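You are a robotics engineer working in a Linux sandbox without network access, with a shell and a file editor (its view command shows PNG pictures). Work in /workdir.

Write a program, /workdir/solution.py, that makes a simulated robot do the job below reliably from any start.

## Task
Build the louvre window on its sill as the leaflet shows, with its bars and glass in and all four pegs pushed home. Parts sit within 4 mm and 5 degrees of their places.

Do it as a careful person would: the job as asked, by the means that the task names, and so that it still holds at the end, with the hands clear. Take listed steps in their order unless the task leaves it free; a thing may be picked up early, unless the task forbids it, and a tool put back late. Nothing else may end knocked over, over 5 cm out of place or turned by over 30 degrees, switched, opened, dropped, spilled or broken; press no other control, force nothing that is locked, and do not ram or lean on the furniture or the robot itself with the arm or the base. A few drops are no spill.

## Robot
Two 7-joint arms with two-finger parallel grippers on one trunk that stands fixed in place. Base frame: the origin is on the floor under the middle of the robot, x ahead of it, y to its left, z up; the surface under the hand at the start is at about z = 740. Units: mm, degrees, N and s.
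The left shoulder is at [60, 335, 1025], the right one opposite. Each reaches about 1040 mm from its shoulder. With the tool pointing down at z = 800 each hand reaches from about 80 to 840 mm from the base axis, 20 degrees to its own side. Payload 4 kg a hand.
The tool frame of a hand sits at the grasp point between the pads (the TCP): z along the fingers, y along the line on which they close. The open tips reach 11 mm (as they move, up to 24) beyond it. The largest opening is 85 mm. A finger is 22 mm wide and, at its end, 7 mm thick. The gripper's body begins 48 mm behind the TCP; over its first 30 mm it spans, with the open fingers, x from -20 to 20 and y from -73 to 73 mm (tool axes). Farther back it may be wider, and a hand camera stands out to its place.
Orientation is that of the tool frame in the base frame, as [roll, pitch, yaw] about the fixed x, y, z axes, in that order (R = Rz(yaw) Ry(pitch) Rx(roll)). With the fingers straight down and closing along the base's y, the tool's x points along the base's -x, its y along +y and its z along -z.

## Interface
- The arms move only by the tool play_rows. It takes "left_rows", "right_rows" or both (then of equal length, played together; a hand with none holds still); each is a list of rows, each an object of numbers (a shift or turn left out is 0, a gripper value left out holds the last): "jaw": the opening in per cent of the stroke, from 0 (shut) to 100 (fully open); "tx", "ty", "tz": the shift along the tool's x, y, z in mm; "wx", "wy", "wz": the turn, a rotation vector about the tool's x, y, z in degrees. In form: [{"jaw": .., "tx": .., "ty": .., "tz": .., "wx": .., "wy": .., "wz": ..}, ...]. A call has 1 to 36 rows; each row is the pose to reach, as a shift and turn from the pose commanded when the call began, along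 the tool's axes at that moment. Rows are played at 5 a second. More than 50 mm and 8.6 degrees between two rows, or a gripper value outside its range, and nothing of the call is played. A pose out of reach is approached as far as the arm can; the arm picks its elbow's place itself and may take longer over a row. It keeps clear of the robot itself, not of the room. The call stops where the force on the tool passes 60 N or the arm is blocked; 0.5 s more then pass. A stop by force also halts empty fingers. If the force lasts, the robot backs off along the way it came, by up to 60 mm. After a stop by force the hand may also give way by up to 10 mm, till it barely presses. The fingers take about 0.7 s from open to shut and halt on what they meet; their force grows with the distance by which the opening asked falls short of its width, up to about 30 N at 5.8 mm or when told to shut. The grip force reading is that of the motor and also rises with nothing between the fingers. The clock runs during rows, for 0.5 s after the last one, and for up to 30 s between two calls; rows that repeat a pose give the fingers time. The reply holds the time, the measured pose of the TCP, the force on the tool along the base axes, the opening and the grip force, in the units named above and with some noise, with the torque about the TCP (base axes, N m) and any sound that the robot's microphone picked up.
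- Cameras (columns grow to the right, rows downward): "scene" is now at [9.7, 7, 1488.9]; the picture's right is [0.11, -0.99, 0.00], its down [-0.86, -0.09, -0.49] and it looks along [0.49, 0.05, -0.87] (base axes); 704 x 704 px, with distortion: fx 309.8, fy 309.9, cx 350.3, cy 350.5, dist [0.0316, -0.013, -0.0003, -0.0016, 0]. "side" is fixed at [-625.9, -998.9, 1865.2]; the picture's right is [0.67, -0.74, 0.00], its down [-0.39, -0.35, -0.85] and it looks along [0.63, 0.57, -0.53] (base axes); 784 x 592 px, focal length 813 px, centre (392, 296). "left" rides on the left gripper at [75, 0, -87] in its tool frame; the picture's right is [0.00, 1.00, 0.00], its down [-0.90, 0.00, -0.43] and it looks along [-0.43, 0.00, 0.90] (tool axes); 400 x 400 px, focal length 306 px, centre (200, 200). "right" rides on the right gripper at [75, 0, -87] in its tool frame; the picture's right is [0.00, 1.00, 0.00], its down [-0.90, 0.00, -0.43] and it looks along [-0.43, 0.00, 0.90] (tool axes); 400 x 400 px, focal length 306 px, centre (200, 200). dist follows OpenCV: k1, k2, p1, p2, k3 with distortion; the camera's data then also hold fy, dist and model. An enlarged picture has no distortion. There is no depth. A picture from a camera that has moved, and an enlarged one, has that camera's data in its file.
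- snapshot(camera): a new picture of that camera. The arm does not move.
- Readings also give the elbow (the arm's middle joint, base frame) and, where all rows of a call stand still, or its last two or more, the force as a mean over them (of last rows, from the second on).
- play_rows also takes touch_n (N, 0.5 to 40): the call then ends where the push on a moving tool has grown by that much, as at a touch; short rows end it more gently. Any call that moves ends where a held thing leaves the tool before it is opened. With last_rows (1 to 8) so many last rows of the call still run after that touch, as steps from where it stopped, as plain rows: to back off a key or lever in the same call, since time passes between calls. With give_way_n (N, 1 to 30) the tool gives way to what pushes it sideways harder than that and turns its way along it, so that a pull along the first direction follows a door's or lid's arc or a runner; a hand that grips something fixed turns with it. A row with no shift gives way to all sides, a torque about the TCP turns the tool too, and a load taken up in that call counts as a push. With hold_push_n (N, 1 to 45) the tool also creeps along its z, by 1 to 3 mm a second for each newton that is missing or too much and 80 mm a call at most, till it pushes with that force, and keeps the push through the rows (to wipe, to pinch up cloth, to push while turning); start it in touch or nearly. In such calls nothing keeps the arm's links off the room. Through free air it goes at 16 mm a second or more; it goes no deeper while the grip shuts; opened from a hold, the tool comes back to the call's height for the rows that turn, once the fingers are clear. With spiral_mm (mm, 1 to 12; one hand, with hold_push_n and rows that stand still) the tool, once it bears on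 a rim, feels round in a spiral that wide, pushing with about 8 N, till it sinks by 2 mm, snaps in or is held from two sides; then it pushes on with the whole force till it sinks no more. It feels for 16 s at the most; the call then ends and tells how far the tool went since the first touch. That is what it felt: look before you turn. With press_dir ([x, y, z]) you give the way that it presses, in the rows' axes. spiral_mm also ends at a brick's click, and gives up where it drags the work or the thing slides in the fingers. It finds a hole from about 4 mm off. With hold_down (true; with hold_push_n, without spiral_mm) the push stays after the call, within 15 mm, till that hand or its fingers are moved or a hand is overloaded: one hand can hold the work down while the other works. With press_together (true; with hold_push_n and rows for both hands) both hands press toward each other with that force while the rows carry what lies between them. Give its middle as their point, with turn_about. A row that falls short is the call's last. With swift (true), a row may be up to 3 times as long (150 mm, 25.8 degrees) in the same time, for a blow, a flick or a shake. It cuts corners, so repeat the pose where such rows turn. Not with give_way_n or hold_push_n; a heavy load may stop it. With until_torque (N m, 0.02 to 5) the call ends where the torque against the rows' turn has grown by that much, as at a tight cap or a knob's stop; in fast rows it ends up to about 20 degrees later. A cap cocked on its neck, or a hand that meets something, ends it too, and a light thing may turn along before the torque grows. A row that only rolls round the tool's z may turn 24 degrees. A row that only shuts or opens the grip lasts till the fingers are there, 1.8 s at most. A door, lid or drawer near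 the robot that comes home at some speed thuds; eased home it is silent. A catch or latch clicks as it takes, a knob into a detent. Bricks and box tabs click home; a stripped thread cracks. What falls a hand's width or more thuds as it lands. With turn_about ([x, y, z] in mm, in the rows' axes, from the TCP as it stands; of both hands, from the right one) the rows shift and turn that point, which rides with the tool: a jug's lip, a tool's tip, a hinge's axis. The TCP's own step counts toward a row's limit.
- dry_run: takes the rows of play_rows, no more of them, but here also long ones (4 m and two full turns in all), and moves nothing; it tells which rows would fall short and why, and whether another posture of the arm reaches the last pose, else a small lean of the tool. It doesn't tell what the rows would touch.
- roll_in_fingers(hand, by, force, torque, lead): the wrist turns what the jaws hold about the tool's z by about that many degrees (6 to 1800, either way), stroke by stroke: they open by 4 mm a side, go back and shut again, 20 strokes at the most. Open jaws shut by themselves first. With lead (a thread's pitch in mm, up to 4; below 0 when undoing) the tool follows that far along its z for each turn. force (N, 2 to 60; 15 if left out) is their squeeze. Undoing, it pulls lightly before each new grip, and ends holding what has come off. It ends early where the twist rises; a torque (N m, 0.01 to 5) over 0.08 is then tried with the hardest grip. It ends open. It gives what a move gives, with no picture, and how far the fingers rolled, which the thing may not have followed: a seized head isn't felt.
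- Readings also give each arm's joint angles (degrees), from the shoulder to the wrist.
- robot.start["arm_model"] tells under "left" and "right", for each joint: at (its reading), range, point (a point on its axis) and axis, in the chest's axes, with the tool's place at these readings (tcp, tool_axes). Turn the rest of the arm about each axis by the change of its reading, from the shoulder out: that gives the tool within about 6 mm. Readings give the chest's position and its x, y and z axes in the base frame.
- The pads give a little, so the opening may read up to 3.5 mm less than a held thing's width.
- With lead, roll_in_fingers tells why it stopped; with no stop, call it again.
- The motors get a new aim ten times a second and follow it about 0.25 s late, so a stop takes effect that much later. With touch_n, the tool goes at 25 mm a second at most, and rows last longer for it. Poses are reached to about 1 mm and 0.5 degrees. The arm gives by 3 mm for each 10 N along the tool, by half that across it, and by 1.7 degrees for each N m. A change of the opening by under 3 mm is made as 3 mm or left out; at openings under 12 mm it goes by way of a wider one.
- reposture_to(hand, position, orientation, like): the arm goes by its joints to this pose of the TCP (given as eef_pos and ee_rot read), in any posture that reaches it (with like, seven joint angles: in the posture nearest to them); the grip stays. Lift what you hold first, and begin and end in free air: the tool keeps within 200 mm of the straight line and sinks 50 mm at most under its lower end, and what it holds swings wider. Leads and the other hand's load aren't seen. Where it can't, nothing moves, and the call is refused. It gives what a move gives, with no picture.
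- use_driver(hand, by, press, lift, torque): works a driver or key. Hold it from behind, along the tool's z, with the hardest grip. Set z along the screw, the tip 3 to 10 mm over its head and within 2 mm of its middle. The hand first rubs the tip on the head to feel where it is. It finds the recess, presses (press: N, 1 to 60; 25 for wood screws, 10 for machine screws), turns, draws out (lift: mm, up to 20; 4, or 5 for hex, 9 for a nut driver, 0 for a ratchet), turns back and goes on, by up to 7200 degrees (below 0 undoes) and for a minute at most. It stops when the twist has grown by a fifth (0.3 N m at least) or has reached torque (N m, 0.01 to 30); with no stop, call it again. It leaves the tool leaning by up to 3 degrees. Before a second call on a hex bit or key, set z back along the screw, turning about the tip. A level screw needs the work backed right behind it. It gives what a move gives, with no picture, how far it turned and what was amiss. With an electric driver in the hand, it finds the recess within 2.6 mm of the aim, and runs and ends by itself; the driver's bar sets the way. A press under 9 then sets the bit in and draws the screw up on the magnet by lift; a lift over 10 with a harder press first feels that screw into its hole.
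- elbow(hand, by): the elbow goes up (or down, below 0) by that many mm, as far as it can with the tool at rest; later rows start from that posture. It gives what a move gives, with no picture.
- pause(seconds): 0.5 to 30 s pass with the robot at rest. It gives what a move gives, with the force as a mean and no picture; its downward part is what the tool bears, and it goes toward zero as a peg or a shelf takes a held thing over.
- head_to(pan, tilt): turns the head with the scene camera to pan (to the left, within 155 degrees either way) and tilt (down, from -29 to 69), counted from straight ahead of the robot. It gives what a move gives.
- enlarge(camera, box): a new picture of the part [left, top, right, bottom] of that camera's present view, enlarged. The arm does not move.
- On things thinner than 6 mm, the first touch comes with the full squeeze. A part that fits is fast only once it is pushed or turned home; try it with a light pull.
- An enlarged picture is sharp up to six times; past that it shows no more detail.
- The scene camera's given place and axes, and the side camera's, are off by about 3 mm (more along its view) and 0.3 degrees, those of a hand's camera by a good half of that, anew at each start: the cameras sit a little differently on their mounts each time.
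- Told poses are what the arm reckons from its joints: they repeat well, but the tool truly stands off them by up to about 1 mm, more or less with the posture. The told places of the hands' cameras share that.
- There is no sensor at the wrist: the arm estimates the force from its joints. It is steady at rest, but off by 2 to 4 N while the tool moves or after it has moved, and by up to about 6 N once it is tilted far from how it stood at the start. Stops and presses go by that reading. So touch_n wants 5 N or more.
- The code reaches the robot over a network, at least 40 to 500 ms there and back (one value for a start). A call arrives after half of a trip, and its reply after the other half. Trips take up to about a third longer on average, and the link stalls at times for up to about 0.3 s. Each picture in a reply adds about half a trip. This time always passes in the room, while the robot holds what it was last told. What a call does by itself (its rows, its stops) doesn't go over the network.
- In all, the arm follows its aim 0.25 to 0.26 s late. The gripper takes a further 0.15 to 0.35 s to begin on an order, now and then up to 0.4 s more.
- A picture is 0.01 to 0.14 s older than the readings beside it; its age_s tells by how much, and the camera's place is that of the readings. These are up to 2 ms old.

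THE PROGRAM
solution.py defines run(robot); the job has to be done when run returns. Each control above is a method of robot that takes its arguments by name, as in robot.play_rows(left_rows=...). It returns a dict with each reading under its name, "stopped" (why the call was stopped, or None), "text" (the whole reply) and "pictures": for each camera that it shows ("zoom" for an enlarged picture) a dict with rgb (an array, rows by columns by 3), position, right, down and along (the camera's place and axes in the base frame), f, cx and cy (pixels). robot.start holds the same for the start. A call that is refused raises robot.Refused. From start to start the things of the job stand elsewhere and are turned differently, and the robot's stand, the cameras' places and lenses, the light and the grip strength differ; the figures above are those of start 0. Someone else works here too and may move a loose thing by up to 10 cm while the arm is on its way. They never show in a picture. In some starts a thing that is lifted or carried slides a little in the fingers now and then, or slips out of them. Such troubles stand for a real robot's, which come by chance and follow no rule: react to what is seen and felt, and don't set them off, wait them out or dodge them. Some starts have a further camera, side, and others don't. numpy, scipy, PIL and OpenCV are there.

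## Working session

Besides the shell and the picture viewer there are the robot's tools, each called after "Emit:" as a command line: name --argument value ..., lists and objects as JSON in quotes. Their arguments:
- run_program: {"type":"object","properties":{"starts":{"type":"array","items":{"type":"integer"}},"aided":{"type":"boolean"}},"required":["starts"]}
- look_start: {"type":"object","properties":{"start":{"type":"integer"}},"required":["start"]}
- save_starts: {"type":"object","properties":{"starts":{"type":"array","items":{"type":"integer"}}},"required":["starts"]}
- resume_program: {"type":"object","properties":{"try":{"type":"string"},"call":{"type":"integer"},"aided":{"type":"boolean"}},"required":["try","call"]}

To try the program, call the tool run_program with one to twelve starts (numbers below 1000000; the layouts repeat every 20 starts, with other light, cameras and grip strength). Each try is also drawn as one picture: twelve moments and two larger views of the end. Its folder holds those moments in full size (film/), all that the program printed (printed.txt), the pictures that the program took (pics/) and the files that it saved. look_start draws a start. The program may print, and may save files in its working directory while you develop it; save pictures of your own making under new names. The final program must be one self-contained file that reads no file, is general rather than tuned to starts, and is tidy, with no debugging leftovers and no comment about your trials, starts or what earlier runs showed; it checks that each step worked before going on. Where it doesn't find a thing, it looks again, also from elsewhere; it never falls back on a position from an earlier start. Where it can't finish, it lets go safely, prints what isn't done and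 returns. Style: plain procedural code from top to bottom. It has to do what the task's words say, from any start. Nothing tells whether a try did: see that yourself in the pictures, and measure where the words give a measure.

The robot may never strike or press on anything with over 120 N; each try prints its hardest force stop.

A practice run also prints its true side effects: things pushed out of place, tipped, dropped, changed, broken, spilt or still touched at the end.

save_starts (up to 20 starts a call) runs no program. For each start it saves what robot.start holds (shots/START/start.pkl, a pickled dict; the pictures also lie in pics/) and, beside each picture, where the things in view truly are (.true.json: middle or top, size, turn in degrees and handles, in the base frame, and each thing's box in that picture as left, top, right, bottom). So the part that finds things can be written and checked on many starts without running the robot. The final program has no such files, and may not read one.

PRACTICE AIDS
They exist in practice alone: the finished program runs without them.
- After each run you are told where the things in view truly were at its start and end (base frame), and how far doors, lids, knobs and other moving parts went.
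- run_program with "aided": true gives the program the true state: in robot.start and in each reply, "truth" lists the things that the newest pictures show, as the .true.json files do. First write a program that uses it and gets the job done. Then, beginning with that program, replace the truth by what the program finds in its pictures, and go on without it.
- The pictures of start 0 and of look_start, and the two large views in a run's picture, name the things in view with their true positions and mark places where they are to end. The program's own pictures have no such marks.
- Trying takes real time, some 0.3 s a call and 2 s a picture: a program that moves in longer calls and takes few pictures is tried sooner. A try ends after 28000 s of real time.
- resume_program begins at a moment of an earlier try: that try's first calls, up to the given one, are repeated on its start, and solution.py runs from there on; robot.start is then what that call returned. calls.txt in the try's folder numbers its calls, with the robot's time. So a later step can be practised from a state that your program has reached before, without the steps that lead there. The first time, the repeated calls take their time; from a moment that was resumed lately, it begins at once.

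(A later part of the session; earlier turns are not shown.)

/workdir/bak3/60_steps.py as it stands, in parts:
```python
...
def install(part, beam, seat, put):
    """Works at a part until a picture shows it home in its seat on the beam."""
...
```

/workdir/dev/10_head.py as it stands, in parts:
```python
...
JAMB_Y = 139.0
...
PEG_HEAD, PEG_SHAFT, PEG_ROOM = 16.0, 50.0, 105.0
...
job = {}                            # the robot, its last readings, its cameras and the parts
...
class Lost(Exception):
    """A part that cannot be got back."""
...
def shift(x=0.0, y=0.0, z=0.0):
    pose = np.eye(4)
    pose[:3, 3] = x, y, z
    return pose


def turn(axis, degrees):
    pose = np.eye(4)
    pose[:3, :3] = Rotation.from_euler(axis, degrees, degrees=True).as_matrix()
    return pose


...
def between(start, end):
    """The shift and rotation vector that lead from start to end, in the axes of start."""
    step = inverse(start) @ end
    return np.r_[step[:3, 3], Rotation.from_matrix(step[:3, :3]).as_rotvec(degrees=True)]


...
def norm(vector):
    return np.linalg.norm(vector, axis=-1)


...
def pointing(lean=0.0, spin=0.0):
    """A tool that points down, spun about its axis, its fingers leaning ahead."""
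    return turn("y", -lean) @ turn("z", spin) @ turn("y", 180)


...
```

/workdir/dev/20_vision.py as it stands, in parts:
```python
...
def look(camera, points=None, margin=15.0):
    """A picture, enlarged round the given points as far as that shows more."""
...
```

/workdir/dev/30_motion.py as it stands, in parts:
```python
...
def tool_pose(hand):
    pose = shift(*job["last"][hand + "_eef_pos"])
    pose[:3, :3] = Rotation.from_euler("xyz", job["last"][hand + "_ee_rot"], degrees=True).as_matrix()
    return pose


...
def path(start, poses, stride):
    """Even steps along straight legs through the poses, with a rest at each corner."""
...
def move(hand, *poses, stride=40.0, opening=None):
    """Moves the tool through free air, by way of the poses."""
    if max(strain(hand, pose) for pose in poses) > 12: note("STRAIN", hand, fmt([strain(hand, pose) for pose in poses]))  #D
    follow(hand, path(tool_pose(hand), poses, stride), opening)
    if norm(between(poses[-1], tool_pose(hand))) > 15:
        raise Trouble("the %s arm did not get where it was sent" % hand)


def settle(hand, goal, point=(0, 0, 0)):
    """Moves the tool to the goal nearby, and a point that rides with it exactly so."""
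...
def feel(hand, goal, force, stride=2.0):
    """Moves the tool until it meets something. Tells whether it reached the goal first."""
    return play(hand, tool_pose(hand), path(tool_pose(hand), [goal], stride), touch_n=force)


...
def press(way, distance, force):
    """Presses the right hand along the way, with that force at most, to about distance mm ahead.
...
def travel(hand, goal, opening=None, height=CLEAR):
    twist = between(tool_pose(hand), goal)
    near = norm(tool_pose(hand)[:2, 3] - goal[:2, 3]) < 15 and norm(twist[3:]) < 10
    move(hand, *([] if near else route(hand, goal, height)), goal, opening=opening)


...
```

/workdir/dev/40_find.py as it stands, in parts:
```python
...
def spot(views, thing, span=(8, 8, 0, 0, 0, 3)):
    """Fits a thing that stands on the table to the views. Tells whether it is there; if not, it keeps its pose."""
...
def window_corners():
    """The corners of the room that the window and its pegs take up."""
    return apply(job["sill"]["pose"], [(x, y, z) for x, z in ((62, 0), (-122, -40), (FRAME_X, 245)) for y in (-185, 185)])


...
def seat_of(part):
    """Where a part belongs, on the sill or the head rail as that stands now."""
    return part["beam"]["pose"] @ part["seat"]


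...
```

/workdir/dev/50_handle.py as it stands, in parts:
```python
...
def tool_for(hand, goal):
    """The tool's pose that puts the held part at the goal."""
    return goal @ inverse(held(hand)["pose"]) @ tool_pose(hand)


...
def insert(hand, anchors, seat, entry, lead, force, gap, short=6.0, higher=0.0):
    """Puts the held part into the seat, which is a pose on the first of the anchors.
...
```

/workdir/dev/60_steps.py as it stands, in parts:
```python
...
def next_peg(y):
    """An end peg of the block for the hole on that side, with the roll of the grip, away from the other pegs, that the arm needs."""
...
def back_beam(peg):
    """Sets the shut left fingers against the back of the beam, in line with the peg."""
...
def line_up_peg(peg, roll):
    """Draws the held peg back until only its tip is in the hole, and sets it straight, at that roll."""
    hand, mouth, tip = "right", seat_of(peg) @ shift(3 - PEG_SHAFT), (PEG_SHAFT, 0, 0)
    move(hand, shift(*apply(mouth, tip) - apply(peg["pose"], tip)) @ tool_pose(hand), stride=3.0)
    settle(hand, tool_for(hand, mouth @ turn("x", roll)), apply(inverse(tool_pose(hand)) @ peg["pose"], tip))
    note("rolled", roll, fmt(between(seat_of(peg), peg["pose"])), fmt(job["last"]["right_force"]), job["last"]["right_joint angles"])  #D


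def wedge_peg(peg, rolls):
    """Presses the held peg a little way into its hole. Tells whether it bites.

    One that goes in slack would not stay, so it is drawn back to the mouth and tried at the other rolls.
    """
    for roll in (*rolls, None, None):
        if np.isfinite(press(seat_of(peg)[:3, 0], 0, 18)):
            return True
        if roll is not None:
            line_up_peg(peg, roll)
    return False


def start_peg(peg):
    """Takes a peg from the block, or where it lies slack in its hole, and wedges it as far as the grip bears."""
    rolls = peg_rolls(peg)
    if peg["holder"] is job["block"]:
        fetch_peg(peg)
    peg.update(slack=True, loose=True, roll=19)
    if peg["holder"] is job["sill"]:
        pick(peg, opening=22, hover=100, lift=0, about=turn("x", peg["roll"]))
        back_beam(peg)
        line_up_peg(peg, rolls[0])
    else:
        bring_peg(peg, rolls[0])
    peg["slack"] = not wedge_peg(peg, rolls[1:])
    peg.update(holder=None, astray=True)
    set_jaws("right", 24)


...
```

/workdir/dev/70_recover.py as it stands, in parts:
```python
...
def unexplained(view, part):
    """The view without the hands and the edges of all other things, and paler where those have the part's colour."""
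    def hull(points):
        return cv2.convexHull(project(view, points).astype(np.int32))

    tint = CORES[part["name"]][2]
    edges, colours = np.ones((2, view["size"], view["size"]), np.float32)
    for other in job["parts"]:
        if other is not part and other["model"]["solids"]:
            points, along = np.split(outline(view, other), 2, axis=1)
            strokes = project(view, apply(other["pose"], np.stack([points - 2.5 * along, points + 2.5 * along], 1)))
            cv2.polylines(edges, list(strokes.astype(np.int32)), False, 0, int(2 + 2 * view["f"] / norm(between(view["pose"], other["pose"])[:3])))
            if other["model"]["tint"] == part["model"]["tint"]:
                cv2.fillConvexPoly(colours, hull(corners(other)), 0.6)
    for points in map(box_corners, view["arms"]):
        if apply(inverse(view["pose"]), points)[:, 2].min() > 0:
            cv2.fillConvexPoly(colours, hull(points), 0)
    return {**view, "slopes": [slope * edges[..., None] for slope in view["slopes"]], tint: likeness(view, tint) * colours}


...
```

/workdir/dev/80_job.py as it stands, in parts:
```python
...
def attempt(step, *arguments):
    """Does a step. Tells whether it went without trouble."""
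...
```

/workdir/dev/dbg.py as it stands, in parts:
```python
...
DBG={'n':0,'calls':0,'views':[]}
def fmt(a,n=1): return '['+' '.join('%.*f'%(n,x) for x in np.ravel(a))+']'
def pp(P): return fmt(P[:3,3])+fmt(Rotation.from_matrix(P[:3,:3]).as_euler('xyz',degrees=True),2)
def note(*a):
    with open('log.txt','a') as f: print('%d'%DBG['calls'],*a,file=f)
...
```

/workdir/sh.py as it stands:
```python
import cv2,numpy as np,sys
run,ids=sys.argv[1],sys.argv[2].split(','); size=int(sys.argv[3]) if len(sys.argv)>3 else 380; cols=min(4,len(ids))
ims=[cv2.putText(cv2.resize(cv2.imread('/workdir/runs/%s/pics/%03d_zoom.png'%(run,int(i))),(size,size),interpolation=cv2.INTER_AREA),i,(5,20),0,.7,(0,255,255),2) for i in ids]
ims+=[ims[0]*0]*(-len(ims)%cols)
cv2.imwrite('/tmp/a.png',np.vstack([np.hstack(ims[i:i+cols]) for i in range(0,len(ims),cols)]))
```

```bash
cd /workdir; python sh.py 089_start153 473,475,477,479,484,493,494,498 400; sed -n 427,440p runs/089_start153/calls.txt | tr '\n' ';'; grep -n dry_run runs/089_start153/calls.txt | tr '\n' ';'; cat dev/20_vision.py | sed -n 150,321p
```

```text
427 895.0 s play_rows;428 897.9 s dry_run;429 904.3 s play_rows;430 904.6 s enlarge;431 906.3 s play_rows;432 907.5 s play_rows;433 908.6 s play_rows;434 912.2 s play_rows;435 914.0 s play_rows;436 916.0 s play_rows;437 917.8 s play_rows;438 923.4 s play_rows;439 923.6 s enlarge;440 925.0 s enlarge;428:428 897.9 s dry_run;    along = project(view, points + 0.1 * edges[:, 3:] @ part["pose"][:3, :3].T) - pixels
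    along /= norm(along)[:, None] + 1e-9
    across = np.c_[-along[:, 1], along[:, 0]]
    seen = apply(inverse(view["pose"]), points)
    scale = view["f"] / seen[:, 2]
    width = max(reach * np.median(scale), 2.0)
    steps = np.arange(-np.ceil(width) - 1, np.ceil(width) + 1.1, 0.5)
    grid = pixels[:, None] + steps[None, :, None] * across[:, None]
    profile = sum(sample(view["light"], grid + k * along[:, None]) for k in (-2, 0, 2))
    profile /= GAMMA * np.exp(np.log(profile).mean(1, keepdims=True))
    slope, steps = norm(profile[:, 2:] - profile[:, :-2]), steps[1:-1]
    before, peak, after = slope[:, :-2], slope[:, 1:-1], slope[:, 2:]
    merit = np.sqrt(peak) * ((peak >= before) & (peak > after) & (peak > contrast * view["grain"]))
    merit *= np.exp(-(steps[1:-1] / width) ** 2)
    best = np.arange(len(points)), merit.argmax(1)
    bend = np.minimum(before[best] - 2 * peak[best] + after[best], -1e-9)
    offset = steps[1:-1][best[1]] + 0.25 * (before[best] - after[best]) / bend
    way = np.c_[across, -(across * seen[:, :2]).sum(1) / seen[:, 2]] @ view["pose"][:3, :3].T
    return edges[:, :3], way, np.where(merit[best] > 0, offset / scale, np.nan)


def support(views, *parts):
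    """The share of the parts' visible outline that has an edge in the pictures. That of glass is bright, and blurred by glare."""
    tolerance, contrast = (1.5, 6) if members(parts[0])[0]["model"]["tint"] == "glass" else (0.8, 3)
    offsets = np.concatenate([match_edges(view, part, 1.25 * tolerance, contrast)[2] for view in views for part in parts])
    return np.sum(np.abs(offsets) < tolerance) / max(len(offsets), 20)


def fit(views, free, reach=3.0, mounts=None, expected=None):
    """Moves parts until their outlines lie on the pictures' edges.

    free lists (part, slack), the slack being how far it may be off its present (or expected)
    pose along and about its own axes. mounts gives a slack to cameras. Gives their fitted mounts.
    """
    mounts = mounts or {}
    seats = {view["camera"]: inverse(view["told"]) @ view["pose"] for view in views}
    nodes = [part for part, _ in free] + [{"pose": seats[camera]} for camera in mounts]
    slack = np.concatenate([np.array(s, float) for s in [s for _, s in free] + list(mounts.values())]) + 1e-4
    priors = (expected or [part["pose"] for part, _ in free]) + [job[camera]["mount"] for camera in mounts]
    column = {camera: 6 * (len(free) + i) for i, camera in enumerate(mounts)}
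    for reach in np.geomspace(reach, 1.0, 6):
        rows, offsets = [], []
        for view in views:
            for i, (part, _) in enumerate(free):
                points, way, offset = match_edges(view, part, reach)
                found = np.isfinite(offset)
                points, way = points[found], way[found]
                row = np.zeros((len(points), len(slack)))
                local = way @ part["pose"][:3, :3]
                row[:, 6 * i:6 * i + 6] = np.c_[local, np.radians(np.cross(points, local))]
                if view["camera"] in mounts:
                    seen, local = apply(inverse(view["pose"]) @ part["pose"], points), way @ view["pose"][:3, :3]
                    first = column[view["camera"]]
                    row[:, first:first + 6] = -np.c_[local, np.radians(np.cross(seen, local))]
                rows.append(row)
                offsets.append(offset[found])
        rows, offsets = np.vstack(rows), np.concatenate(offsets)
        drift = np.concatenate([between(prior, node["pose"]) for prior, node in zip(priors, nodes)])
        step = np.zeros(len(slack))
        for spread in reach * np.array([1, 0.5, 0.3, 0.25, 0.25]):
            weighted = rows.T / (1 + ((offsets - rows @ step) / spread) ** 2) ** 2
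            step = np.linalg.solve(weighted @ rows + np.diag(slack ** -2), weighted @ offsets - drift / slack ** 2)
        for node, twist in zip(nodes, step.reshape(-1, 6)):
            relocate(node, node["pose"] @ from_twist(twist), apart=nodes)
        for view in views:
            if view["camera"] in mounts:
                view["pose"] = view["told"] @ nodes[column[view["camera"]] // 6]["pose"]
    return {camera: nodes[first // 6]["pose"] for camera, first in column.items()}


def edge_distances(view):
    """For eight directions, each pixel's distance from the nearest edge of that direction."""
    if "distances" not in view:
        dx, dy = view["slopes"]
        strongest = np.argmax(dx ** 2 + dy ** 2, axis=2)[..., None]
        dx, dy = (np.take_along_axis(slope, strongest, 2)[..., 0] for slope in (dx, dy))
        counts = [np.clip(slope * 20 / view["grain"], -30000, 30000).astype(np.int16) for slope in (dx, dy)]
        edges = cv2.Canny(*counts, 50, 100, L2gradient=True) > 0
        direction = np.arctan2(dy, dx) * 8 / np.pi
        maps = [~(edges & (np.abs((direction - k) % 8 - 4) < 0.9)) for k in range(8)]
        view["distances"] = np.stack([cv2.distanceTransform(m.astype(np.uint8), cv2.DIST_L2, 3) for m in maps])
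    return view["distances"]


def rate_poses(view, pose, edges, spots, twists, grain, weights=None):
    """How well the edges and the spots of colour would match the view at each twist from the pose."""
    seen_from = inverse(view["pose"]) @ pose
    turns = (seen_from[:3, :3] @ Rotation.from_rotvec(twists[:, 3:], degrees=True).as_matrix()).astype(np.float32)
    origins = apply(seen_from, twists[:, :3]).astype(np.float32)[:, :, None]

    def place(points):
        seen = turns @ points.T.astype(np.float32) + origins
        scale = np.float32(view["f"]) / np.maximum(seen[:, 2], 1)
        u, v = seen[:, 0] * scale + np.float32(view["centre"][0]), seen[:, 1] * scale + np.float32(view["centre"][1])
        inside = (u > 0) & (v > 0) & (u < view["size"]) & (v < view["size"])
        return u, v, (v.astype(int) * inside, u.astype(int) * inside), inside, scale

    u, v, pixel, inside, scale = place(edges[:, :3])
    u2, v2 = place(edges[:, :3] + edges[:, 3:])[:2]
    direction = np.rint(np.arctan2(v2 - v, u2 - u) * (8 / np.pi)).astype(int) % 8
    distance = edge_distances(view)[(direction, *pixel)] / (grain * scale + 1)
    rating = np.average(np.maximum(1 - distance, 0) * inside, 1, weights)
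    for tint, points in spots.items():
        _, _, pixel, inside, _ = place(points)
        rating *= 0.2 + 0.8 * (likeness(view, tint)[pixel] * inside).mean(1)
    return rating


def likeness(view, tint):
    """How much each pixel has that colour, from 0 to 1."""
    if tint not in view:
        off = view["tints"] - job[view["camera"]]["table"] - TINT[tint]
        view[tint] = np.exp(-(norm(off) / (0.1 + 0.25 * norm(TINT[tint]))) ** 4)
        brightness = view["light"][..., 1] / np.median(view["light"][..., 1])
        view[tint] *= {"iron": brightness < 1, "beech": brightness > 0.35}.get(tint, True)
    return view[tint]


def coloured(view, part):
    """The share of the part's spots that have its colour in the view."""
    pixels = project(view, apply(part["pose"], part["model"]["spots"]))
    return sample(likeness(view, part["model"]["tint"]), pixels[None]).mean()


def search(views, thing, span):
    """Moves the thing to its best match within span, along and about its own axes."""
    random, span = np.random.default_rng(0), np.array(span, float)
    wide = span[:3].max() > 30
    shown = [(view, outline(view, thing, alone=wide)) for view in views]
    shown = [(view, random.permutation(edges)[:160], len(edges)) for view, edges in shown if len(edges) > 5]
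    if not shown:
        return
    spots = {}
    if wide and members(thing)[0]["model"]["tint"]:
        points = [apply(inverse(thing["pose"]) @ part["pose"], part["model"]["spots"]) for part in members(thing)]
        spots[members(thing)[0]["model"]["tint"]] = random.permutation(np.vstack(points))[:40]
    points = np.vstack([edges for _, edges, _ in shown])[:, :3]
    levers = np.r_[1, 1, 1, [np.radians(norm(np.delete(points, axis, 1)).max()) for axis in range(3)]]
    twists = random.uniform(-span, span, (40000 if wide else 3000, 6))
    twists[0] = 0
    for grain in (12, 6, 3, 1.5) if wide else (5, 2.5, 1.2):
        rating = sum(count * np.concatenate([rate_poses(view, thing["pose"], edges, spots, twists[i:i + 4000], grain)
                                             for i in range(0, len(twists), 4000)]) for view, edges, count in shown)
        best = twists[np.argsort(-rating)[:100]]
        jitter = random.normal(0, grain / 3, (3000, 6)) / levers
        twists = np.clip(np.vstack([best, np.repeat(best, 30, axis=0) + jitter]), -span, span)
    relocate(thing, thing["pose"] @ from_twist(best[0]))


def measure(views, thing, span, slack):
    """Finds a thing's pose within span of where it is expected. Gives the share of its outline that is seen there."""
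    expected = thing["pose"]
    search(views, thing, span)
    fit(views, [(thing, slack)], 2.0, expected=[expected])
    return support(views, thing)


def measure_about(views, part, pivot, span, slack):
    """Measures a part, with the span and the slack given along and about the axes of the pivot."""
    holder, part["holder"] = part["holder"], {"pose": pivot, "model": model([])}
    seen = measure(views, part["holder"], span, slack)
    part["holder"] = holder
    return seen


def align(view, anchor, span):
    """Roughly corrects a view's pose, so that it shows the anchor where that is known to be."""
    pose = anchor["pose"]
    if len(outline(view, anchor)) >= 15:
        search([view], anchor, span)
        view["pose"] = pose @ inverse(anchor["pose"]) @ view["pose"]
        relocate(anchor, pose)
```

View /tmp/a.png

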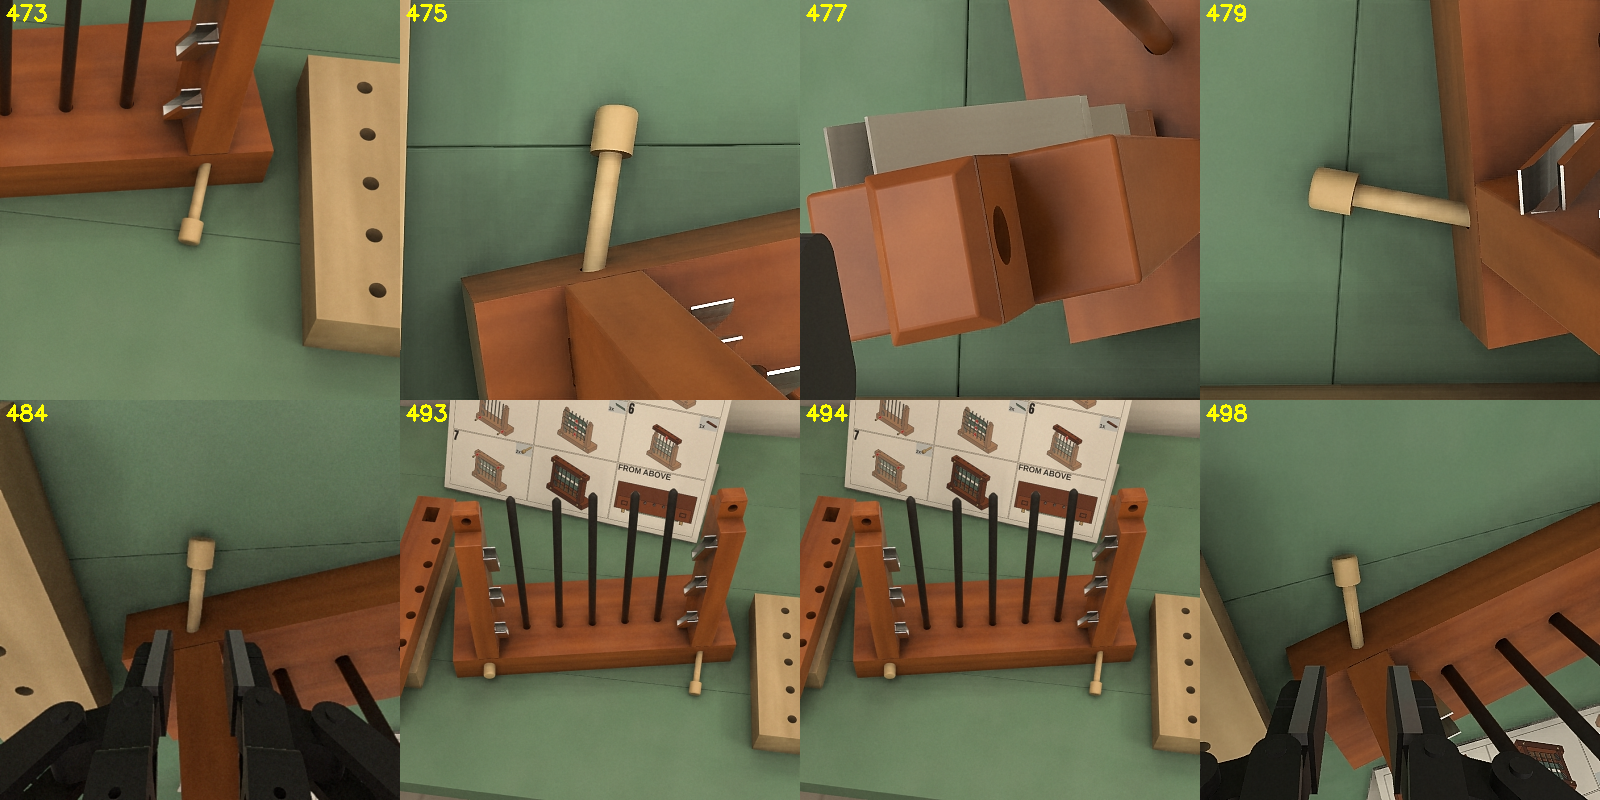

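```bash
cd /workdir; cat build.sh; cat dev/hook3.py; cat sub.py; sed -n 1,148p dev/20_vision.py; grep SAVE runs/088_start146/log.txt | head -20; grep -n "SAVE peg" runs/088_start1[46]*/log.txt | head -40
```

```text
#!/bin/bash
# build.sh [pickle-to-resume-from] [extra file] -> dev solution ; build.sh final -> tidy solution
cd /workdir
if [ "$1" = final ]; then cat dev/[1-9]0_*.py | grep -v '#D$' | sed 's/#F //' > solution.py
else (cat dev/[1-9]0_*.py dev/dbg.py; echo "RESUME='$1'"; [ -n "$2" ] && cat $2) > solution.py; fi
python -m py_compile solution.py && wc -l solution.py && python -m pyflakes solution.py 2>/dev/null
def true_sill():
    t=[t for t in job['last'].get('truth',[]) if t['name']=='window sill'][0]
    return np.r_[t['centre'][:2],t['yaw']]
def back2(y,spin,dz):
    seat = job['sill']['pose']@shift(-62,y,-15)
    tool = shift(11.5+124, 0, dz) @ pointing(0, 90+spin) @ shift(z=-24)
    R=turn("x",-27)
    goal = seat @ R @ tool
    behind = shift(*9 * seat[:3, 0]) @ goal
    move('left',*route('left',raised(behind, 30)),raised(behind, 30),opening=0)
    descend("left", behind)
    feel("left", shift(*(1+11*np.sin(np.radians(abs(spin))))*seat[:3,0])@goal, 6, stride=1.0)
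    return seat[:3,0],between(np.eye(4),R)[3]
def build():
  n=0
  for rep in range(1):
    for spin,dz in((12,-3),(-12,-3),(12,-3),(-12,-3),(12,-3),(-12,-3),(0,-3),(0,-3)):
        n+=1; y=-JAMB_Y
        find(job['sill'])
        way,roll=back2(y,spin,dz); start=tool_pose('left'); last=true_sill(); first=last; kicks=[]
        for i in range(8):
            t=tool_pose('left'); rows=[]
            for j in range(36):
                d=0.008*(36*i+j)
                rows+=[as_row(t,shift(*-way*d)@start@turn('z',1.5*np.sin(j*np.pi/9))@shift(z=24)@turn('x',0.8*np.sin((36*i+j)*.13))@shift(z=-24))]
            r=call('play_rows',left_rows=rows)
            now=true_sill()
            if np.abs(now-last).max()>2: kicks.append((i,now-last)); break
            last=now
        print(rep,'spin',spin,'dz',dz,'y',y,'roll %.0f'%roll,'moved',last-first,'kicks',kicks)
def sub(path, old, new, count=1):
    path='/workdir/dev/'+path; s=open(path).read(); assert old in s, (path, old); open(path,'w').write(s.replace(old,new,count))
def between(path, a, b, new):
    path='/workdir/dev/'+path; s=open(path).read(); i=s.index(a); j=s.index(b,i) if b else len(s); open(path,'w').write(s[:i]+new+s[j:])

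# ---------------------------------------------------------------- pictures

def lens_pose(camera):
    """Where a camera is told to be now."""
    return job["scene"]["told"] if camera == "scene" else tool_pose(camera) @ job[camera]["on_tool"]


def told_pose(picture):
    pose = shift(*picture["position"])
    pose[:3, :3] = Rotation.from_matrix(np.c_[picture["right"], picture["down"], picture["along"]]).as_matrix()
    return pose


def develop(rgb):
    """Linear light, in which edges lie true, and log brightness, in which shadows matter little."""
    rgb = rgb.astype(np.float32)
    shade = np.log(cv2.GaussianBlur(rgb, (0, 0), 1.0) + 12)
    slopes = [cv2.Sobel(shade, cv2.CV_32F, *way) / 8 for way in ((1, 0), (0, 1))]
    return {"light": cv2.GaussianBlur((rgb + 12) ** GAMMA, (0, 0), 0.8), "size": len(rgb), "slopes": slopes,
            "tints": shade[..., ::2] - shade[..., 1:2],
            "grain": max(0.002, float(np.median(norm(slopes[0][::3, ::3]))))}


def set_up_cameras():
    for camera in ("scene",) + HANDS:
        picture = job["last"]["pictures"][camera]
        job[camera] = {"told": told_pose(picture), "f": picture["f"], "size": picture["rgb"].shape[0],
                       "centre": np.array([picture["cx"], picture["cy"]]), "mount": np.eye(4)}
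        if camera in HANDS:
            tool = tool_pose(camera)
            job[camera].update(pose=tool, model=model([]), trail=[], on_tool=inverse(tool) @ told_pose(picture))


def hand_solids(tool, opening):
    """Rough boxes round a hand: six for its fingers, three for its body and its camera, two for its wrist."""
    half, tip = opening / 2, finger_reach(opening)
    fingers = [box((-wide, side * half, tip - back), (wide, side * (half + thick), tip - front), tool)
               for wide, thick, front, back in ((11.5, 8, 0, 22), (14, 16, 22, 42), (18, 36, 42, 104)) for side in (-1, 1)]
    return fingers + [box((-21, -45 - half, -80), (21, 45 + half, -47), tool),
                      box((20, -20, -140), (100, 20, -80), tool), box((0, -48, -185), (85, 48, -140), tool),
                      box((-52, -50, -350), (52, 50, -80), tool), box((-66, -66, -370), (66, 66, -245), tool)]


def arm_solids(hand, own_camera):
    """Rough boxes round an arm, to know what it hides."""
    tool, elbow = tool_pose(hand), np.array(job["last"][hand + "_elbow"])
    solids = hand_solids(tool, job["last"][hand + "_width"])[:6 if own_camera else 9]
    wrist, palm = apply(tool, [(0, 0, -WRIST), (0, 0, -120)])
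    for start, end, half in () if own_camera else ((SHOULDER[hand], elbow, 47), (elbow, wrist, 39), (wrist, palm, 39)):
        link = shift(*start)
        link[:3, :3] = Rotation.align_vectors([end - start], [UP])[0].as_matrix()
        solids.append(box((-half, -half, -half), (half, half, norm(end - start) + half), link))
    return solids


def look(camera, points=None, margin=15.0):
    """A picture, enlarged round the given points as far as that shows more."""
    lens = job[camera]
    size, low = lens["size"], np.zeros(2)
    if points is not None:
        seen = apply(inverse(lens_pose(camera) @ lens["mount"]), np.atleast_2d(points))
        depth = np.maximum(seen[:, 2:], 20.0)
        pixels, pad = lens["centre"] + lens["f"] * seen[:, :2] / depth, margin * lens["f"] / depth
        first, last = np.clip((pixels - pad).min(0), 0, size), np.clip((pixels + pad).max(0), 0, size)
        size = np.clip((last - first).max(), size / 6, size)
        low = np.clip((first + last - size) / 2, 0, lens["size"] - size)
    picture = job["robot"].enlarge(camera=camera, box=[float(v) for v in (*low, *(low + size))])["pictures"]["zoom"]
    view = {"camera": camera, "told": told_pose(picture), "f": picture["f"], **develop(picture["rgb"]),
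            "centre": np.array([picture["cx"], picture["cy"]]),
            "arms": [solid for hand in HANDS for solid in arm_solids(hand, hand == camera)]}
    view["pose"] = view["told"] @ lens["mount"]
    if "table" not in lens:
        colours = view["tints"].reshape(-1, 2)
        lens["table"] = np.median(colours[colours[:, 0] < np.percentile(colours[:, 0], 8) + 0.1], axis=0)
    return view


def project(view, points):
    seen = apply(inverse(view["pose"]), points)
    return view["centre"] + view["f"] * seen[..., :2] / np.maximum(seen[..., 2:], 1.0)


def sample(image, pixels):
    pixels = (pixels - 0.5).astype(np.float32)
    return cv2.remap(image, pixels[..., 0], pixels[..., 1], cv2.INTER_LINEAR, borderMode=cv2.BORDER_REPLICATE)


def hidden(points, eye, solids):
    """Which points lie in or behind one of the boxes."""
    covered = np.zeros(len(points), bool)
    for pose, half in solids:
        start = (points - pose[:3, 3]) @ pose[:3, :3]
        ray = (eye - pose[:3, 3]) @ pose[:3, :3] - start + 1e-9
        near, far = (-half + 0.05 - start) / ray, (half - 0.05 - start) / ray
        enter, leave = np.minimum(near, far).max(1), np.maximum(near, far).min(1)
        covered |= (enter < leave) & (leave > 0) & (enter < 1)
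    return covered


def solids_of(part):
    return [(part["pose"] @ pose, half) for pose, half in part["model"]["solids"]]


def members(thing):
    """A hand or a rack that has no model of its own is known by what it holds."""
    return [thing] if thing["model"]["solids"] else contents(thing)


def corners(thing):
    return np.vstack([box_corners(solid) for part in members(thing) for solid in solids_of(part)])


def outline(view, thing, alone=False):
    """The edges that the view should show, in the thing's frame.

    For a thing taken alone, only itself and its contents count as hiding them.
    """
    others = [thing] + contents(thing) if alone else job["parts"]
    cover = [solid for part in others if part["model"]["tint"] != "glass" for solid in solids_of(part)]
    found = [np.zeros((0, 6))]
    for part in members(thing):
        edges = [part["model"]["edges"]]
        for cloud in part["model"]["rounds"]:
            pixels = project(view, apply(part["pose"], cloud)).astype(np.float32)
            hull = cloud[cv2.convexHull(pixels, returnPoints=False)[:, 0]]
            edges += [line(hull[i - 1], hull[i], 2.5) for i in range(len(hull))]
        edges = np.vstack(edges)
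        if not alone:
            pixels = project(view, apply(part["pose"], edges[:, :3]))
            edges = edges[((pixels > 4) & (pixels < view["size"] - 4)).all(1)]
        solids = cover + solids_of(part) + ([] if alone else view["arms"])
        edges = edges[~hidden(apply(part["pose"], edges[:, :3]), view["pose"][:3, 3], solids)]
        seat = inverse(thing["pose"]) @ part["pose"]
        found.append(np.c_[apply(seat, edges[:, :3]), edges[:, 3:] @ seat[:3, :3].T])
    return np.vstack(found)


def match_edges(view, part, reach, contrast=3):
    """Looks to both sides of the part's outline for the picture's edges, reach mm far.

    Gives the outline's points in the part's frame, the way in space that each is measured
    along, and how far that way the picture's edge lies (nan where there is none).
    """
    edges = outline(view, part)
    if len(edges) == 0:
        return np.zeros((0, 3)), np.zeros((0, 3)), np.zeros(0)
    points = apply(part["pose"], edges[:, :3])
34 ==== SAVE bar1_0 call 34
54 ==== SAVE bar2_0 call 54
75 ==== SAVE bar3_0 call 75
95 ==== SAVE bar4_0 call 95
117 ==== SAVE bar5_0 call 117
138 ==== SAVE jamb1_0 call 138
157 ==== SAVE jamb2_0 call 157
180 ==== SAVE peg1_0 call 180
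217 ==== SAVE peg1_1 call 217
260 ==== SAVE peg2_0 call 260
298 ==== SAVE peg2_1 call 298
336 ==== SAVE glass_blade1_0 call 336
356 ==== SAVE glass_blade2_0 call 356
376 ==== SAVE glass_blade3_0 call 376
395 ==== SAVE head_rail1_0 call 395
487 ==== SAVE peg3_0 call 487
519 ==== SAVE peg3_1 call 519
560 ==== SAVE peg4_0 call 560
594 ==== SAVE peg4_1 call 594
runs/088_start140/log.txt:147:218 ==== SAVE peg1_0 call 218
runs/088_start140/log.txt:193:276 ==== SAVE peg1_1 call 276
runs/088_start140/log.txt:248:322 ==== SAVE peg2_0 call 322
runs/088_start140/log.txt:277:359 ==== SAVE peg2_1 call 359
runs/088_start140/log.txt:393:556 ==== SAVE peg3_0 call 556
runs/088_start140/log.txt:422:592 ==== SAVE peg3_1 call 592
runs/088_start140/log.txt:477:637 ==== SAVE peg4_0 call 637
runs/088_start140/log.txt:502:670 ==== SAVE peg4_1 call 670
runs/088_start142/log.txt:99:177 ==== SAVE peg1_0 call 177
runs/088_start142/log.txt:141:236 ==== SAVE peg1_1 call 236
runs/088_start142/log.txt:196:282 ==== SAVE peg2_0 call 282
runs/088_start142/log.txt:225:319 ==== SAVE peg2_1 call 319
runs/088_start142/log.txt:337:510 ==== SAVE peg3_0 call 510
runs/088_start142/log.txt:364:543 ==== SAVE peg3_1 call 543
runs/088_start142/log.txt:418:585 ==== SAVE peg4_0 call 585
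runs/088_start142/log.txt:448:619 ==== SAVE peg4_1 call 619
runs/088_start143/log.txt:98:178 ==== SAVE peg1_0 call 178
runs/088_start143/log.txt:127:215 ==== SAVE peg1_1 call 215
runs/088_start143/log.txt:186:263 ==== SAVE peg2_0 call 263
runs/088_start143/log.txt:217:300 ==== SAVE peg2_1 call 300
runs/088_start143/log.txt:388:568 ==== SAVE peg3_0 call 568
runs/088_start143/log.txt:441:630 ==== SAVE peg3_1 call 630
runs/088_start143/log.txt:494:674 ==== SAVE peg4_0 call 674
runs/088_start143/log.txt:525:707 ==== SAVE peg4_1 call 707
runs/088_start144/log.txt:96:182 ==== SAVE peg1_0 call 182
runs/088_start144/log.txt:139:240 ==== SAVE peg1_1 call 240
runs/088_start144/log.txt:190:284 ==== SAVE peg2_0 call 284
runs/088_start144/log.txt:219:320 ==== SAVE peg2_1 call 320
runs/088_start144/log.txt:324:509 ==== SAVE peg3_0 call 509
runs/088_start144/log.txt:355:545 ==== SAVE peg3_1 call 545
runs/088_start144/log.txt:410:590 ==== SAVE peg4_0 call 590
runs/088_start144/log.txt:435:623 ==== SAVE peg4_1 call 623
runs/088_start145/log.txt:105:178 ==== SAVE peg1_0 call 178
runs/088_start145/log.txt:151:236 ==== SAVE peg1_1 call 236
runs/088_start145/log.txt:206:282 ==== SAVE peg2_0 call 282
runs/088_start145/log.txt:239:319 ==== SAVE peg2_1 call 319
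runs/088_start145/log.txt:342:489 ==== SAVE peg3_0 call 489
runs/088_start145/log.txt:373:525 ==== SAVE peg3_1 call 525
runs/088_start145/log.txt:430:570 ==== SAVE peg4_0 call 570
runs/088_start145/log.txt:455:604 ==== SAVE peg4_1 call 604
```

```bash
cd /workdir; python - <<'E'
import sys; sys.path.insert(0,'/workdir'); from sub import *
between('60_steps.py','def wedge_peg','def start_peg','''def sill_shifted():
    """Tells whether the sill has left its place under the hands, and notes where it has gone."""
    sill = job["sill"]
    before = sill["pose"]
    if not attempt(check_sill):
        spot([look("scene", window_corners(), 70)], sill, (60, 40, 0, 0, 0, 20))
    return norm(between(before, sill["pose"])) > 3


def wedge_peg(peg, rolls):
    """Presses the held peg a little way into its hole. Tells whether it bites.

    One that goes in slack would not stay, so it is drawn back to the mouth and tried at the other rolls.
    """
    for roll in (*rolls[1:], None, None):
        bites = np.isfinite(press(seat_of(peg)[:3, 0], 0, 18))
        if sill_shifted():
            line_up_peg(peg, rolls[0])
            back_beam(peg)
        elif bites:
            return True
        elif roll is not None:
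            line_up_peg(peg, roll)
    return False


''')
sub('60_steps.py','not wedge_peg(peg, rolls[1:])','not wedge_peg(peg, rolls)')
sub('70_recover.py','''            cv2.polylines(edges, list(strokes.astype(np.int32)), False, 0, int(2 + 2 * view["f"] / norm(between(view["pose"], other["pose"])[:3])))''',
'''            width = 2 + 2 * view["f"] / norm(between(view["pose"], other["pose"])[:3])
            cv2.polylines(edges, list(strokes.astype(np.int32)), False, 0, int(width))''')
E
cat > dev/hook4.py <<'E'
MODE='A'
def truths(tag):
    r=job['robot'].snapshot(camera='scene')
    for t in r.get('truth',[]):
        if t['name'] in('window sill',) or ('peg' in t['name'] and t['centre'][1]>-250): note('TRUE',tag,{k:v for k,v in t.items() if k not in('box',)})
_wedge=wedge_peg
def wedge_peg(peg,rolls):
    if not DBG.get('kicked'):
        DBG['kicked']=1
        S=job['sill']['pose']; back=tool_pose('left')
        tool=S@shift(62+22,150,-18)@pointing(0,90)@shift(z=-24)
        move('left',shift(*8*S[:3,0])@back,stride=5.0)
        travel('left',tool,0)
        move('left',shift(*-(10+56)*S[:3,0])@tool,tool,stride=30.0)
        travel('left',shift(*12*S[:3,0])@back,0)
        feel('left',back,6,stride=1.0)
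        truths('kicked'); note('right',fmt(job['last']['right_force']),job['last']['right_width'])
    r=_wedge(peg,rolls); truths('wedged'); return r
_review=review
def review(part):
    _review(part); truths('review'); note('BELIEF',pp(part['pose']@shift(17)),part['astray'])
_seize=seize
def seize(hand,part,grip):
    truths('seize'); note('BELIEF',pp(part['pose']@shift(17)),'grip',pp(grip['tool'])); _seize(hand,part,grip)
if MODE=='B':
    def sill_shifted(): return False
def build():
    for p in job['pegs']: p.pop('seat',None)
    install(next_peg(-JAMB_Y),job['sill'],shift(-62,-JAMB_Y,-15),put_peg)
E
./build.sh /workdir/runs/088_start146/job_peg1_0.pkl dev/hook4.py; sed -n 178,182p runs/088_start146/calls.txt
```

```text
2051 solution.py
178 355.8 s enlarge
179 356.5 s enlarge
180 357.5 s enlarge
181 358.3 s enlarge
182 359.7 s enlarge
```

Emit:
resume_program --try "088_start146" --call 180 --aided true

```text
start 146: the program ran to its end; ended at 602 s after 129 calls; force stops 0; side effects: none; picture: runs/090_start146/film.png
truly, at the start (base frame, mm): window sill middle [592.0, 39.0, 760.0], turned -92.0 degrees; left jamb middle [459.0, 322.0, 885.0], turned -93.0 degrees; right jamb middle [580.0, 328.0, 885.0], turned -93.0 degrees; burglar bar middle [455.0, -211.0, 875.0], turned -89.0 degrees; burglar bar middle [497.0, -204.0, 875.0], turned -89.0 degrees; burglar bar middle [539.0, -209.0, 875.0], turned -89.0 degrees; burglar bar middle [581.0, -202.0, 875.0], turned -89.0 degrees; burglar bar middle [622.0, -207.0, 875.0], turned -89.0 degrees; glass blade middle [518.0, 525.0, 788.0], turned 22.0 degrees; glass blade middle [531.0, 491.0, 788.0], turned 22.0 degrees; glass blade middle [544.0, 458.0, 788.0], turned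 22.0 degrees; head rail middle [371.0, 36.0, 756.0], turned -91.0 degrees; frame peg middle [540.0, -300.0, 763.0], turned -95.0 degrees; frame peg middle [537.0, -332.0, 763.0], turned -95.0 degrees; frame peg middle [534.0, -364.0, 763.0], turned -95.0 degrees; frame peg middle [531.0, -396.0, 763.0], turned -95.0 degrees
truly, at the end (base frame, mm): window sill middle [570.0, 44.0, 760.0], turned -81.0 degrees; left jamb middle [517.0, 170.0, 885.0], turned -81.0 degrees; right jamb middle [557.0, -91.0, 885.0], turned -81.0 degrees; burglar bar middle [541.0, 131.0, 877.0], turned -84.0 degrees; burglar bar middle [548.0, 87.0, 877.0], turned -83.0 degrees; burglar bar middle [555.0, 43.0, 877.0], turned -83.0 degrees; burglar bar middle [562.0, -4.0, 877.0], turned -87.0 degrees; burglar bar middle [571.0, -45.0, 877.0], turned -83.0 degrees; glass blade middle [518.0, 525.0, 788.0], turned 22.0 degrees; glass blade middle [531.0, 491.0, 788.0], turned 22.0 degrees; glass blade middle [544.0, 458.0, 788.0], turned 22.0 degrees; head rail middle [521.0, 324.0, 796.0], turned -180.0 degrees; frame peg middle [540.0, -301.0, 763.0], turned -96.0 degrees; frame peg middle [537.0, -332.0, 763.0], turned -96.0 degrees; frame peg middle [534.0, -364.0, 763.0], turned -97.0 degrees; frame peg middle [546.0, -100.0, 765.0], turned -80.0 degrees
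Trouble: the sill is not where it was.
Not in place: head rail, glass blade, glass blade, glass blade, peg, peg, peg.
```

```bash
cd /workdir; grep -v " press " runs/090_start146/log.txt | cut -c1-220 | sed -n 12,90p
```

```text
17 check 17 0.88 275 1.00
20 backed [13.5 -1.0 -2.3] [3.8 -1.3 -1.0] [11.8, 71.7, -41.0, 48.9, 16.8, 54.0, 60.4] [451.1, 255.8, 1161.0]
23 sight [22, 23] [-1.1 -0.4 -0.3 0.1 0.2 0.2] held [0.99] [0.99 0.00] anchors [0.91 0.97] ['[-0.0 -0.3 0.0]', '[-0.1 -0.1 0.0]']
25 lined [-0.37 0.37 0.24] [-0.02 -0.02 -0.21] [22.7, 39.8, -20.6, 115.5, 57.0, 26.6, 88.0]
25 in [-13.38 0.54 0.22 -0.02 -0.02 -0.21] [-0.3 -0.3 -0.8]
26    > play_rows ('r', '[463.5 -94.1 776.1]', '[0.7 0.8 -1.8]', 14.4) stopped in row 10 (right hand): TOUCH
27 in [0.72 0.26 -0.42 -0.02 0.08 -0.21] [1.1 0.6 -1.7]
33 TRUE kicked {'name': 'window sill', 'centre': [568.0, 43.0, 760.0], 'size': [370.0, 124.0, 40.0], 'yaw': -83.0, 'tilt': 0, 'foot_top_z': [740.0, 780.0]}
33 TRUE kicked {'name': 'frame peg', 'centre': [498.0, -100.0, 765.0], 'size': [15.0, 15.0, 66.0], 'yaw': -95.0, 'tilt': 91, 'foot_top_z': [755.0, 774.0]}
33 right [-0.4 -2.8 0.3] 14.8
36    > play_rows ('l', '[662.3 -93.6 784.8]', '[1.2 0.1 -0.8]', 0.0) ('r', '[466.5 -97.9 775.1]', '[-7.4 -5.1 1.3]', 14.8) 
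37    > play_rows ('l', '[663.8 -92.8 785.1]', '[3.2 0.4 -0.1]', 0.0) ('r', '[468.7 -98.3 774.5]', '[-9.8 -5.2 0.8]', 14.8) 
38    > play_rows ('l', '[664.8 -92.0 784.9]', '[6.1 -0.1 -1.5]', 0.0) ('r', '[469.8 -98.4 774.6]', '[-13.5 -5.7 -1.0]', 14.8) 
39    > play_rows ('l', '[664.7 -91.9 785.0]', '[12.4 -1.4 -3.0]', 0.0) ('r', '[470.0 -98.6 774.8]', '[-16.7 -4.9 -0.2]', 14.4) 
40 eased 6.0 of 0.0 lag 9.7 push 16.2 [2.6 1.5 0.1 8.1 -1.4 -1.8] [-0.1 0.3 1.2 1.3 -2.2 -2.0] [19.9, 41.5, -21.9, 112.5, 55.7, 28.4, 91.9]
41 check 41 0.31 265 0.33
41 TROUBLE the sill is not where it was
41 time_s: 439.4
left_eef_pos: [665.0, -92.0, 784.9]
left_ee_rot: [-179.6, -27.1, -92.0]
left_force: [1.1, 0.4, 0.4]
left_wrist_torque: [0.1, -0.07, -0.15]
left_width: 0.0
left_grip_force: 35.4
left_joint angles: [12.1, 71.7, -39.7, 47.9, 15.1, 54.7, 61.4]
left_elbow: [451.1, 253.0, 1161.0]
right_eef_pos: [469.9, -98.8, 774.0]
right_ee_rot: [-179.5, 13.8, 177.3]
right_force: [0.9, -5.0, -1.7]
right_wrist_torque: [-0.09, -0.24, 0.1]
right_width: 14.4
right_grip_force: 43.5
right_joint angles: [19.9, 41.5, -21.9, 112.5, 55.7, 28.4, 91.9]
right_elbow: [321.9, -241.2, 1341.9]
left joints allow a turn about the tool's z of: [130.0, -260.0]
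right joints allow a turn about the tool's z of: [360.0, -100.0]
chest position: [0.0, -0.1, 1024.8]
chest axes: [[1.0, 0.0, -0.0001], [0.0, 1.0, 0.0001], [0.0001, -0.0001, 1.0]]
head pan, tilt: [10.6, 49.9]
41 ==== SAVE trouble41 call 41
45 spot sill [45] [569.3 42.7 780.0][-0.00 0.00 7.66] [-23.5 3.0 -0.0 -0.0 0.0 10.2] 0.99
49 rolled 0.0 [-47.6 -0.3 0.6 0.1 -0.3 0.2] [1.1 -0.3 -0.9] [16.4, 39.4, -22.6, 117.8, 61.8, 22.8, 98.2]
51 check 51 0.82 291 0.99
54 backed [13.2 -1.2 -2.0] [5.3 -1.5 -1.4] [16.4, 67.9, -33.2, 50.0, 18.6, 55.2, 45.9] [435.0, 226.0, 1185.8]
57    > play_rows ('l', '[661.4 -78.6 785.8]', '[5.5 -1.6 -1.6]', 0.0) ('r', '[466.9 -111.7 776.1]', '[-7.9 -2.7 0.2]', 14.4) 
58    > play_rows ('l', '[661.4 -78.5 785.8]', '[5.5 -1.5 -1.6]', 0.0) ('r', '[469.2 -111.4 776.1]', '[-11.2 -3.8 0.4]', 14.4) 
59 eased 9.7 of 0.0 lag 5.1 push 11.9 [0.0 0.1 0.1 9.7 0.9 -0.9] [-0.1 0.1 0.0 -2.2 -1.0 0.4] [14.9, 40.5, -24.0, 115.9, 60.5, 24.2, 100.7]
60 check 60 0.80 279 0.98
61 TRUE wedged {'name': 'window sill', 'centre': [569.0, 43.0, 760.0], 'size': [370.0, 124.0, 40.0], 'yaw': -82.0, 'tilt': 0, 'foot_top_z': [740.0, 780.0]}
61 TRUE wedged {'name': 'frame peg', 'centre': [505.0, -106.0, 764.0], 'size': [15.0, 15.0, 66.0], 'yaw': -82.0, 'tilt': 91, 'foot_top_z': [755.0, 773.0]}
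67 spot sill [67] [569.4 42.8 780.0][-0.00 0.00 7.63] [0.1 0.1 -0.0 -0.0 0.0 -0.0] 0.99
67 inspect peg 67 [-38.5 -0.8 0.3 0.0 0.0 0.8] [0.60 0.99] 1.00
68 spot sill [68] [569.4 42.8 780.0][-0.00 0.00 7.62] [0.0 0.1 -0.0 -0.0 0.0 -0.0] 0.98
68 inspect peg 68 [-38.6 -0.8 0.3 0.0 0.0 0.8] [0.53 0.99] 1.00
69 TRUE review {'name': 'window sill', 'centre': [569.0, 43.0, 760.0], 'size': [370.0, 124.0, 40.0], 'yaw': -82.0, 'tilt': 0, 'foot_top_z': [740.0, 780.0]}
69 TRUE review {'name': 'frame peg', 'centre': [505.0, -106.0, 764.0], 'size': [15.0, 15.0, 66.0], 'yaw': -82.0, 'tilt': 91, 'foot_top_z': [755.0, 773.0]}
69 BELIEF [505.1 -106.6 765.3][0.00 0.03 8.39] False
69 ==== SAVE peg1_1 call 69
70 spot head rail [70] [371.4 35.0 772.0][-0.00 -0.00 -1.56] [-0.0 -0.2 -0.0 -0.0 -0.0 0.0] 0.99
71 spot head rail [71] [371.4 35.2 772.0][-0.00 -0.00 -1.56] [0.0 0.2 -0.0 -0.0 0.0 -0.0] 1.00
72 spot jamb stand [72] [520.5 323.9 780.0][0.00 0.00 -3.27] [-0.5 -0.4 -0.0 -0.0 0.0 0.1] 0.85
73 spot jamb stand [73] [520.7 324.1 780.0][0.00 0.00 -3.17] [0.2 0.3 -0.0 -0.0 0.0 0.1] 0.97
75 spot head rail [75] [371.3 35.2 772.0][-0.00 -0.00 -1.60] [-0.1 -0.0 -0.0 -0.0 0.0 -0.0] 0.95
77 grip head rail [0.1 -0.4 0.5] [14.4, 43.1, -31.3, 116.8, 33.4, 20.4, 23.8]
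83 stand [82, 83] [187, 24] [0.93 0.96]
83 stand after [0.98 1.00]
84    > play_rows ('l', '[521.3 324.1 806.6]', '[0.1 -0.8 -1.3]', 58.1) stopped in row 9 (left hand): TOUCH
89 spot head rail [89] [521.5 323.1 812.0][-0.00 -0.00 -89.73] [1.2 0.9 -0.0 -0.0 -0.0 0.0] 0.97
90 spot head rail [90] [521.5 323.3 812.0][-0.00 0.00 -89.72] [-0.1 0.0 -0.0 -0.0 0.0 0.0] 1.00
91 spot head rail [91] [521.6 323.2 812.0][-0.00 0.00 -89.71] [0.1 0.1 -0.0 -0.0 0.0 0.0] 0.98
92 spot head rail [92] [521.5 323.3 812.0][-0.00 0.00 -89.71] [-0.1 -0.1 -0.0 -0.0 0.0 0.0] 1.00
94 check 94 0.78 360 0.97
97 check 97 0.81 298 0.99
100 backed [13.5 -0.7 -2.9] [4.2 -1.5 -1.6] [15.9, 68.3, -35.0, 50.3, 21.0, 55.2, 44.6] [435.9, 230.0, 1184.0]
106    > play_rows ('l', '[661.5 -77.9 785.0]', '[4.4 -1.4 -1.7]', 0.0) ('r', '[455.2 -113.2 777.7]', '[-8.7 -1.4 -0.3]', 0.0) 
107    > play_rows ('l', '[662.6 -77.3 785.5]', '[4.8 -1.3 -1.4]', 0.0) ('r', '[456.9 -113.3 778.5]', '[-10.5 -0.8 -1.0]', 0.0) 
108    > play_rows ('l', '[663.3 -76.8 785.4]', '[7.8 -1.9 -1.8]', 0.0) ('r', '[459.2 -113.3 778.6]', '[-12.0 -1.5 -1.1]', 0.0) 
109    > play_rows ('l', '[663.3 -76.7 785.5]', '[11.6 -1.7 -3.0]', 0.0) ('r', '[462.9 -112.1 779.7]', '[-12.2 -1.5 -0.1]', 0.0) 
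110    > play_rows ('l', '[663.3 -76.7 785.6]', '[15.8 -2.6 -3.2]', 0.0) ('r', '[466.7 -112.0 779.2]', '[-12.1 -1.6 0.1]', 0.0) 
```

```bash
cd /workdir; cat > dev/hook5.py <<'E'
def truths(tag):
    r=job['robot'].snapshot(camera='scene')
    for t in r.get('truth',[]):
        if ('peg' in t['name'] and t['centre'][1]>-250): note('TRUE',tag,t['centre'],t['yaw']+90,t['tilt'],t['foot_top_z'])
_wedge=wedge_peg
def wedge_peg(peg,rolls):
    if not DBG.get('kicked'):
        DBG['kicked']=1
        settle('right',tool_for('right',seat_of(peg)@turn('z',-18)@turn('y',-8)@shift(5-PEG_SHAFT)))
        truths('kicked'); note('right',fmt(job['last']['right_force']),job['last']['right_width'])
        return True
    r=_wedge(peg,rolls); truths('wedged'); raise Lost('TEST DONE')
def stand_down(): pass
def dev_trouble(): pass
_review=review
def review(part):
    _review(part); truths('review'); note('BELIEF',pp(part['pose']@shift(17)),part['astray'])
    DBG['rev']=DBG.get('rev',0)+1
    if DBG['rev']>3: raise Lost('TEST TOO LONG')
    if DBG['rev']==1: part.update(holder=None,astray=True)
_seize=seize
def seize(hand,part,grip):
    note('BELIEF',pp(part['pose']@shift(17)),'grip',pp(grip['tool']),pp(part['pose']@grip['tool'])); _seize(hand,part,grip)
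def build():
    for p in job['pegs']: p.pop('seat',None)
    install(next_peg(-JAMB_Y),job['sill'],shift(-62,-JAMB_Y,-15),put_peg)
E
./build.sh /workdir/runs/088_start146/job_peg1_0.pkl dev/hook5.py
```

```text
2048 solution.py
```

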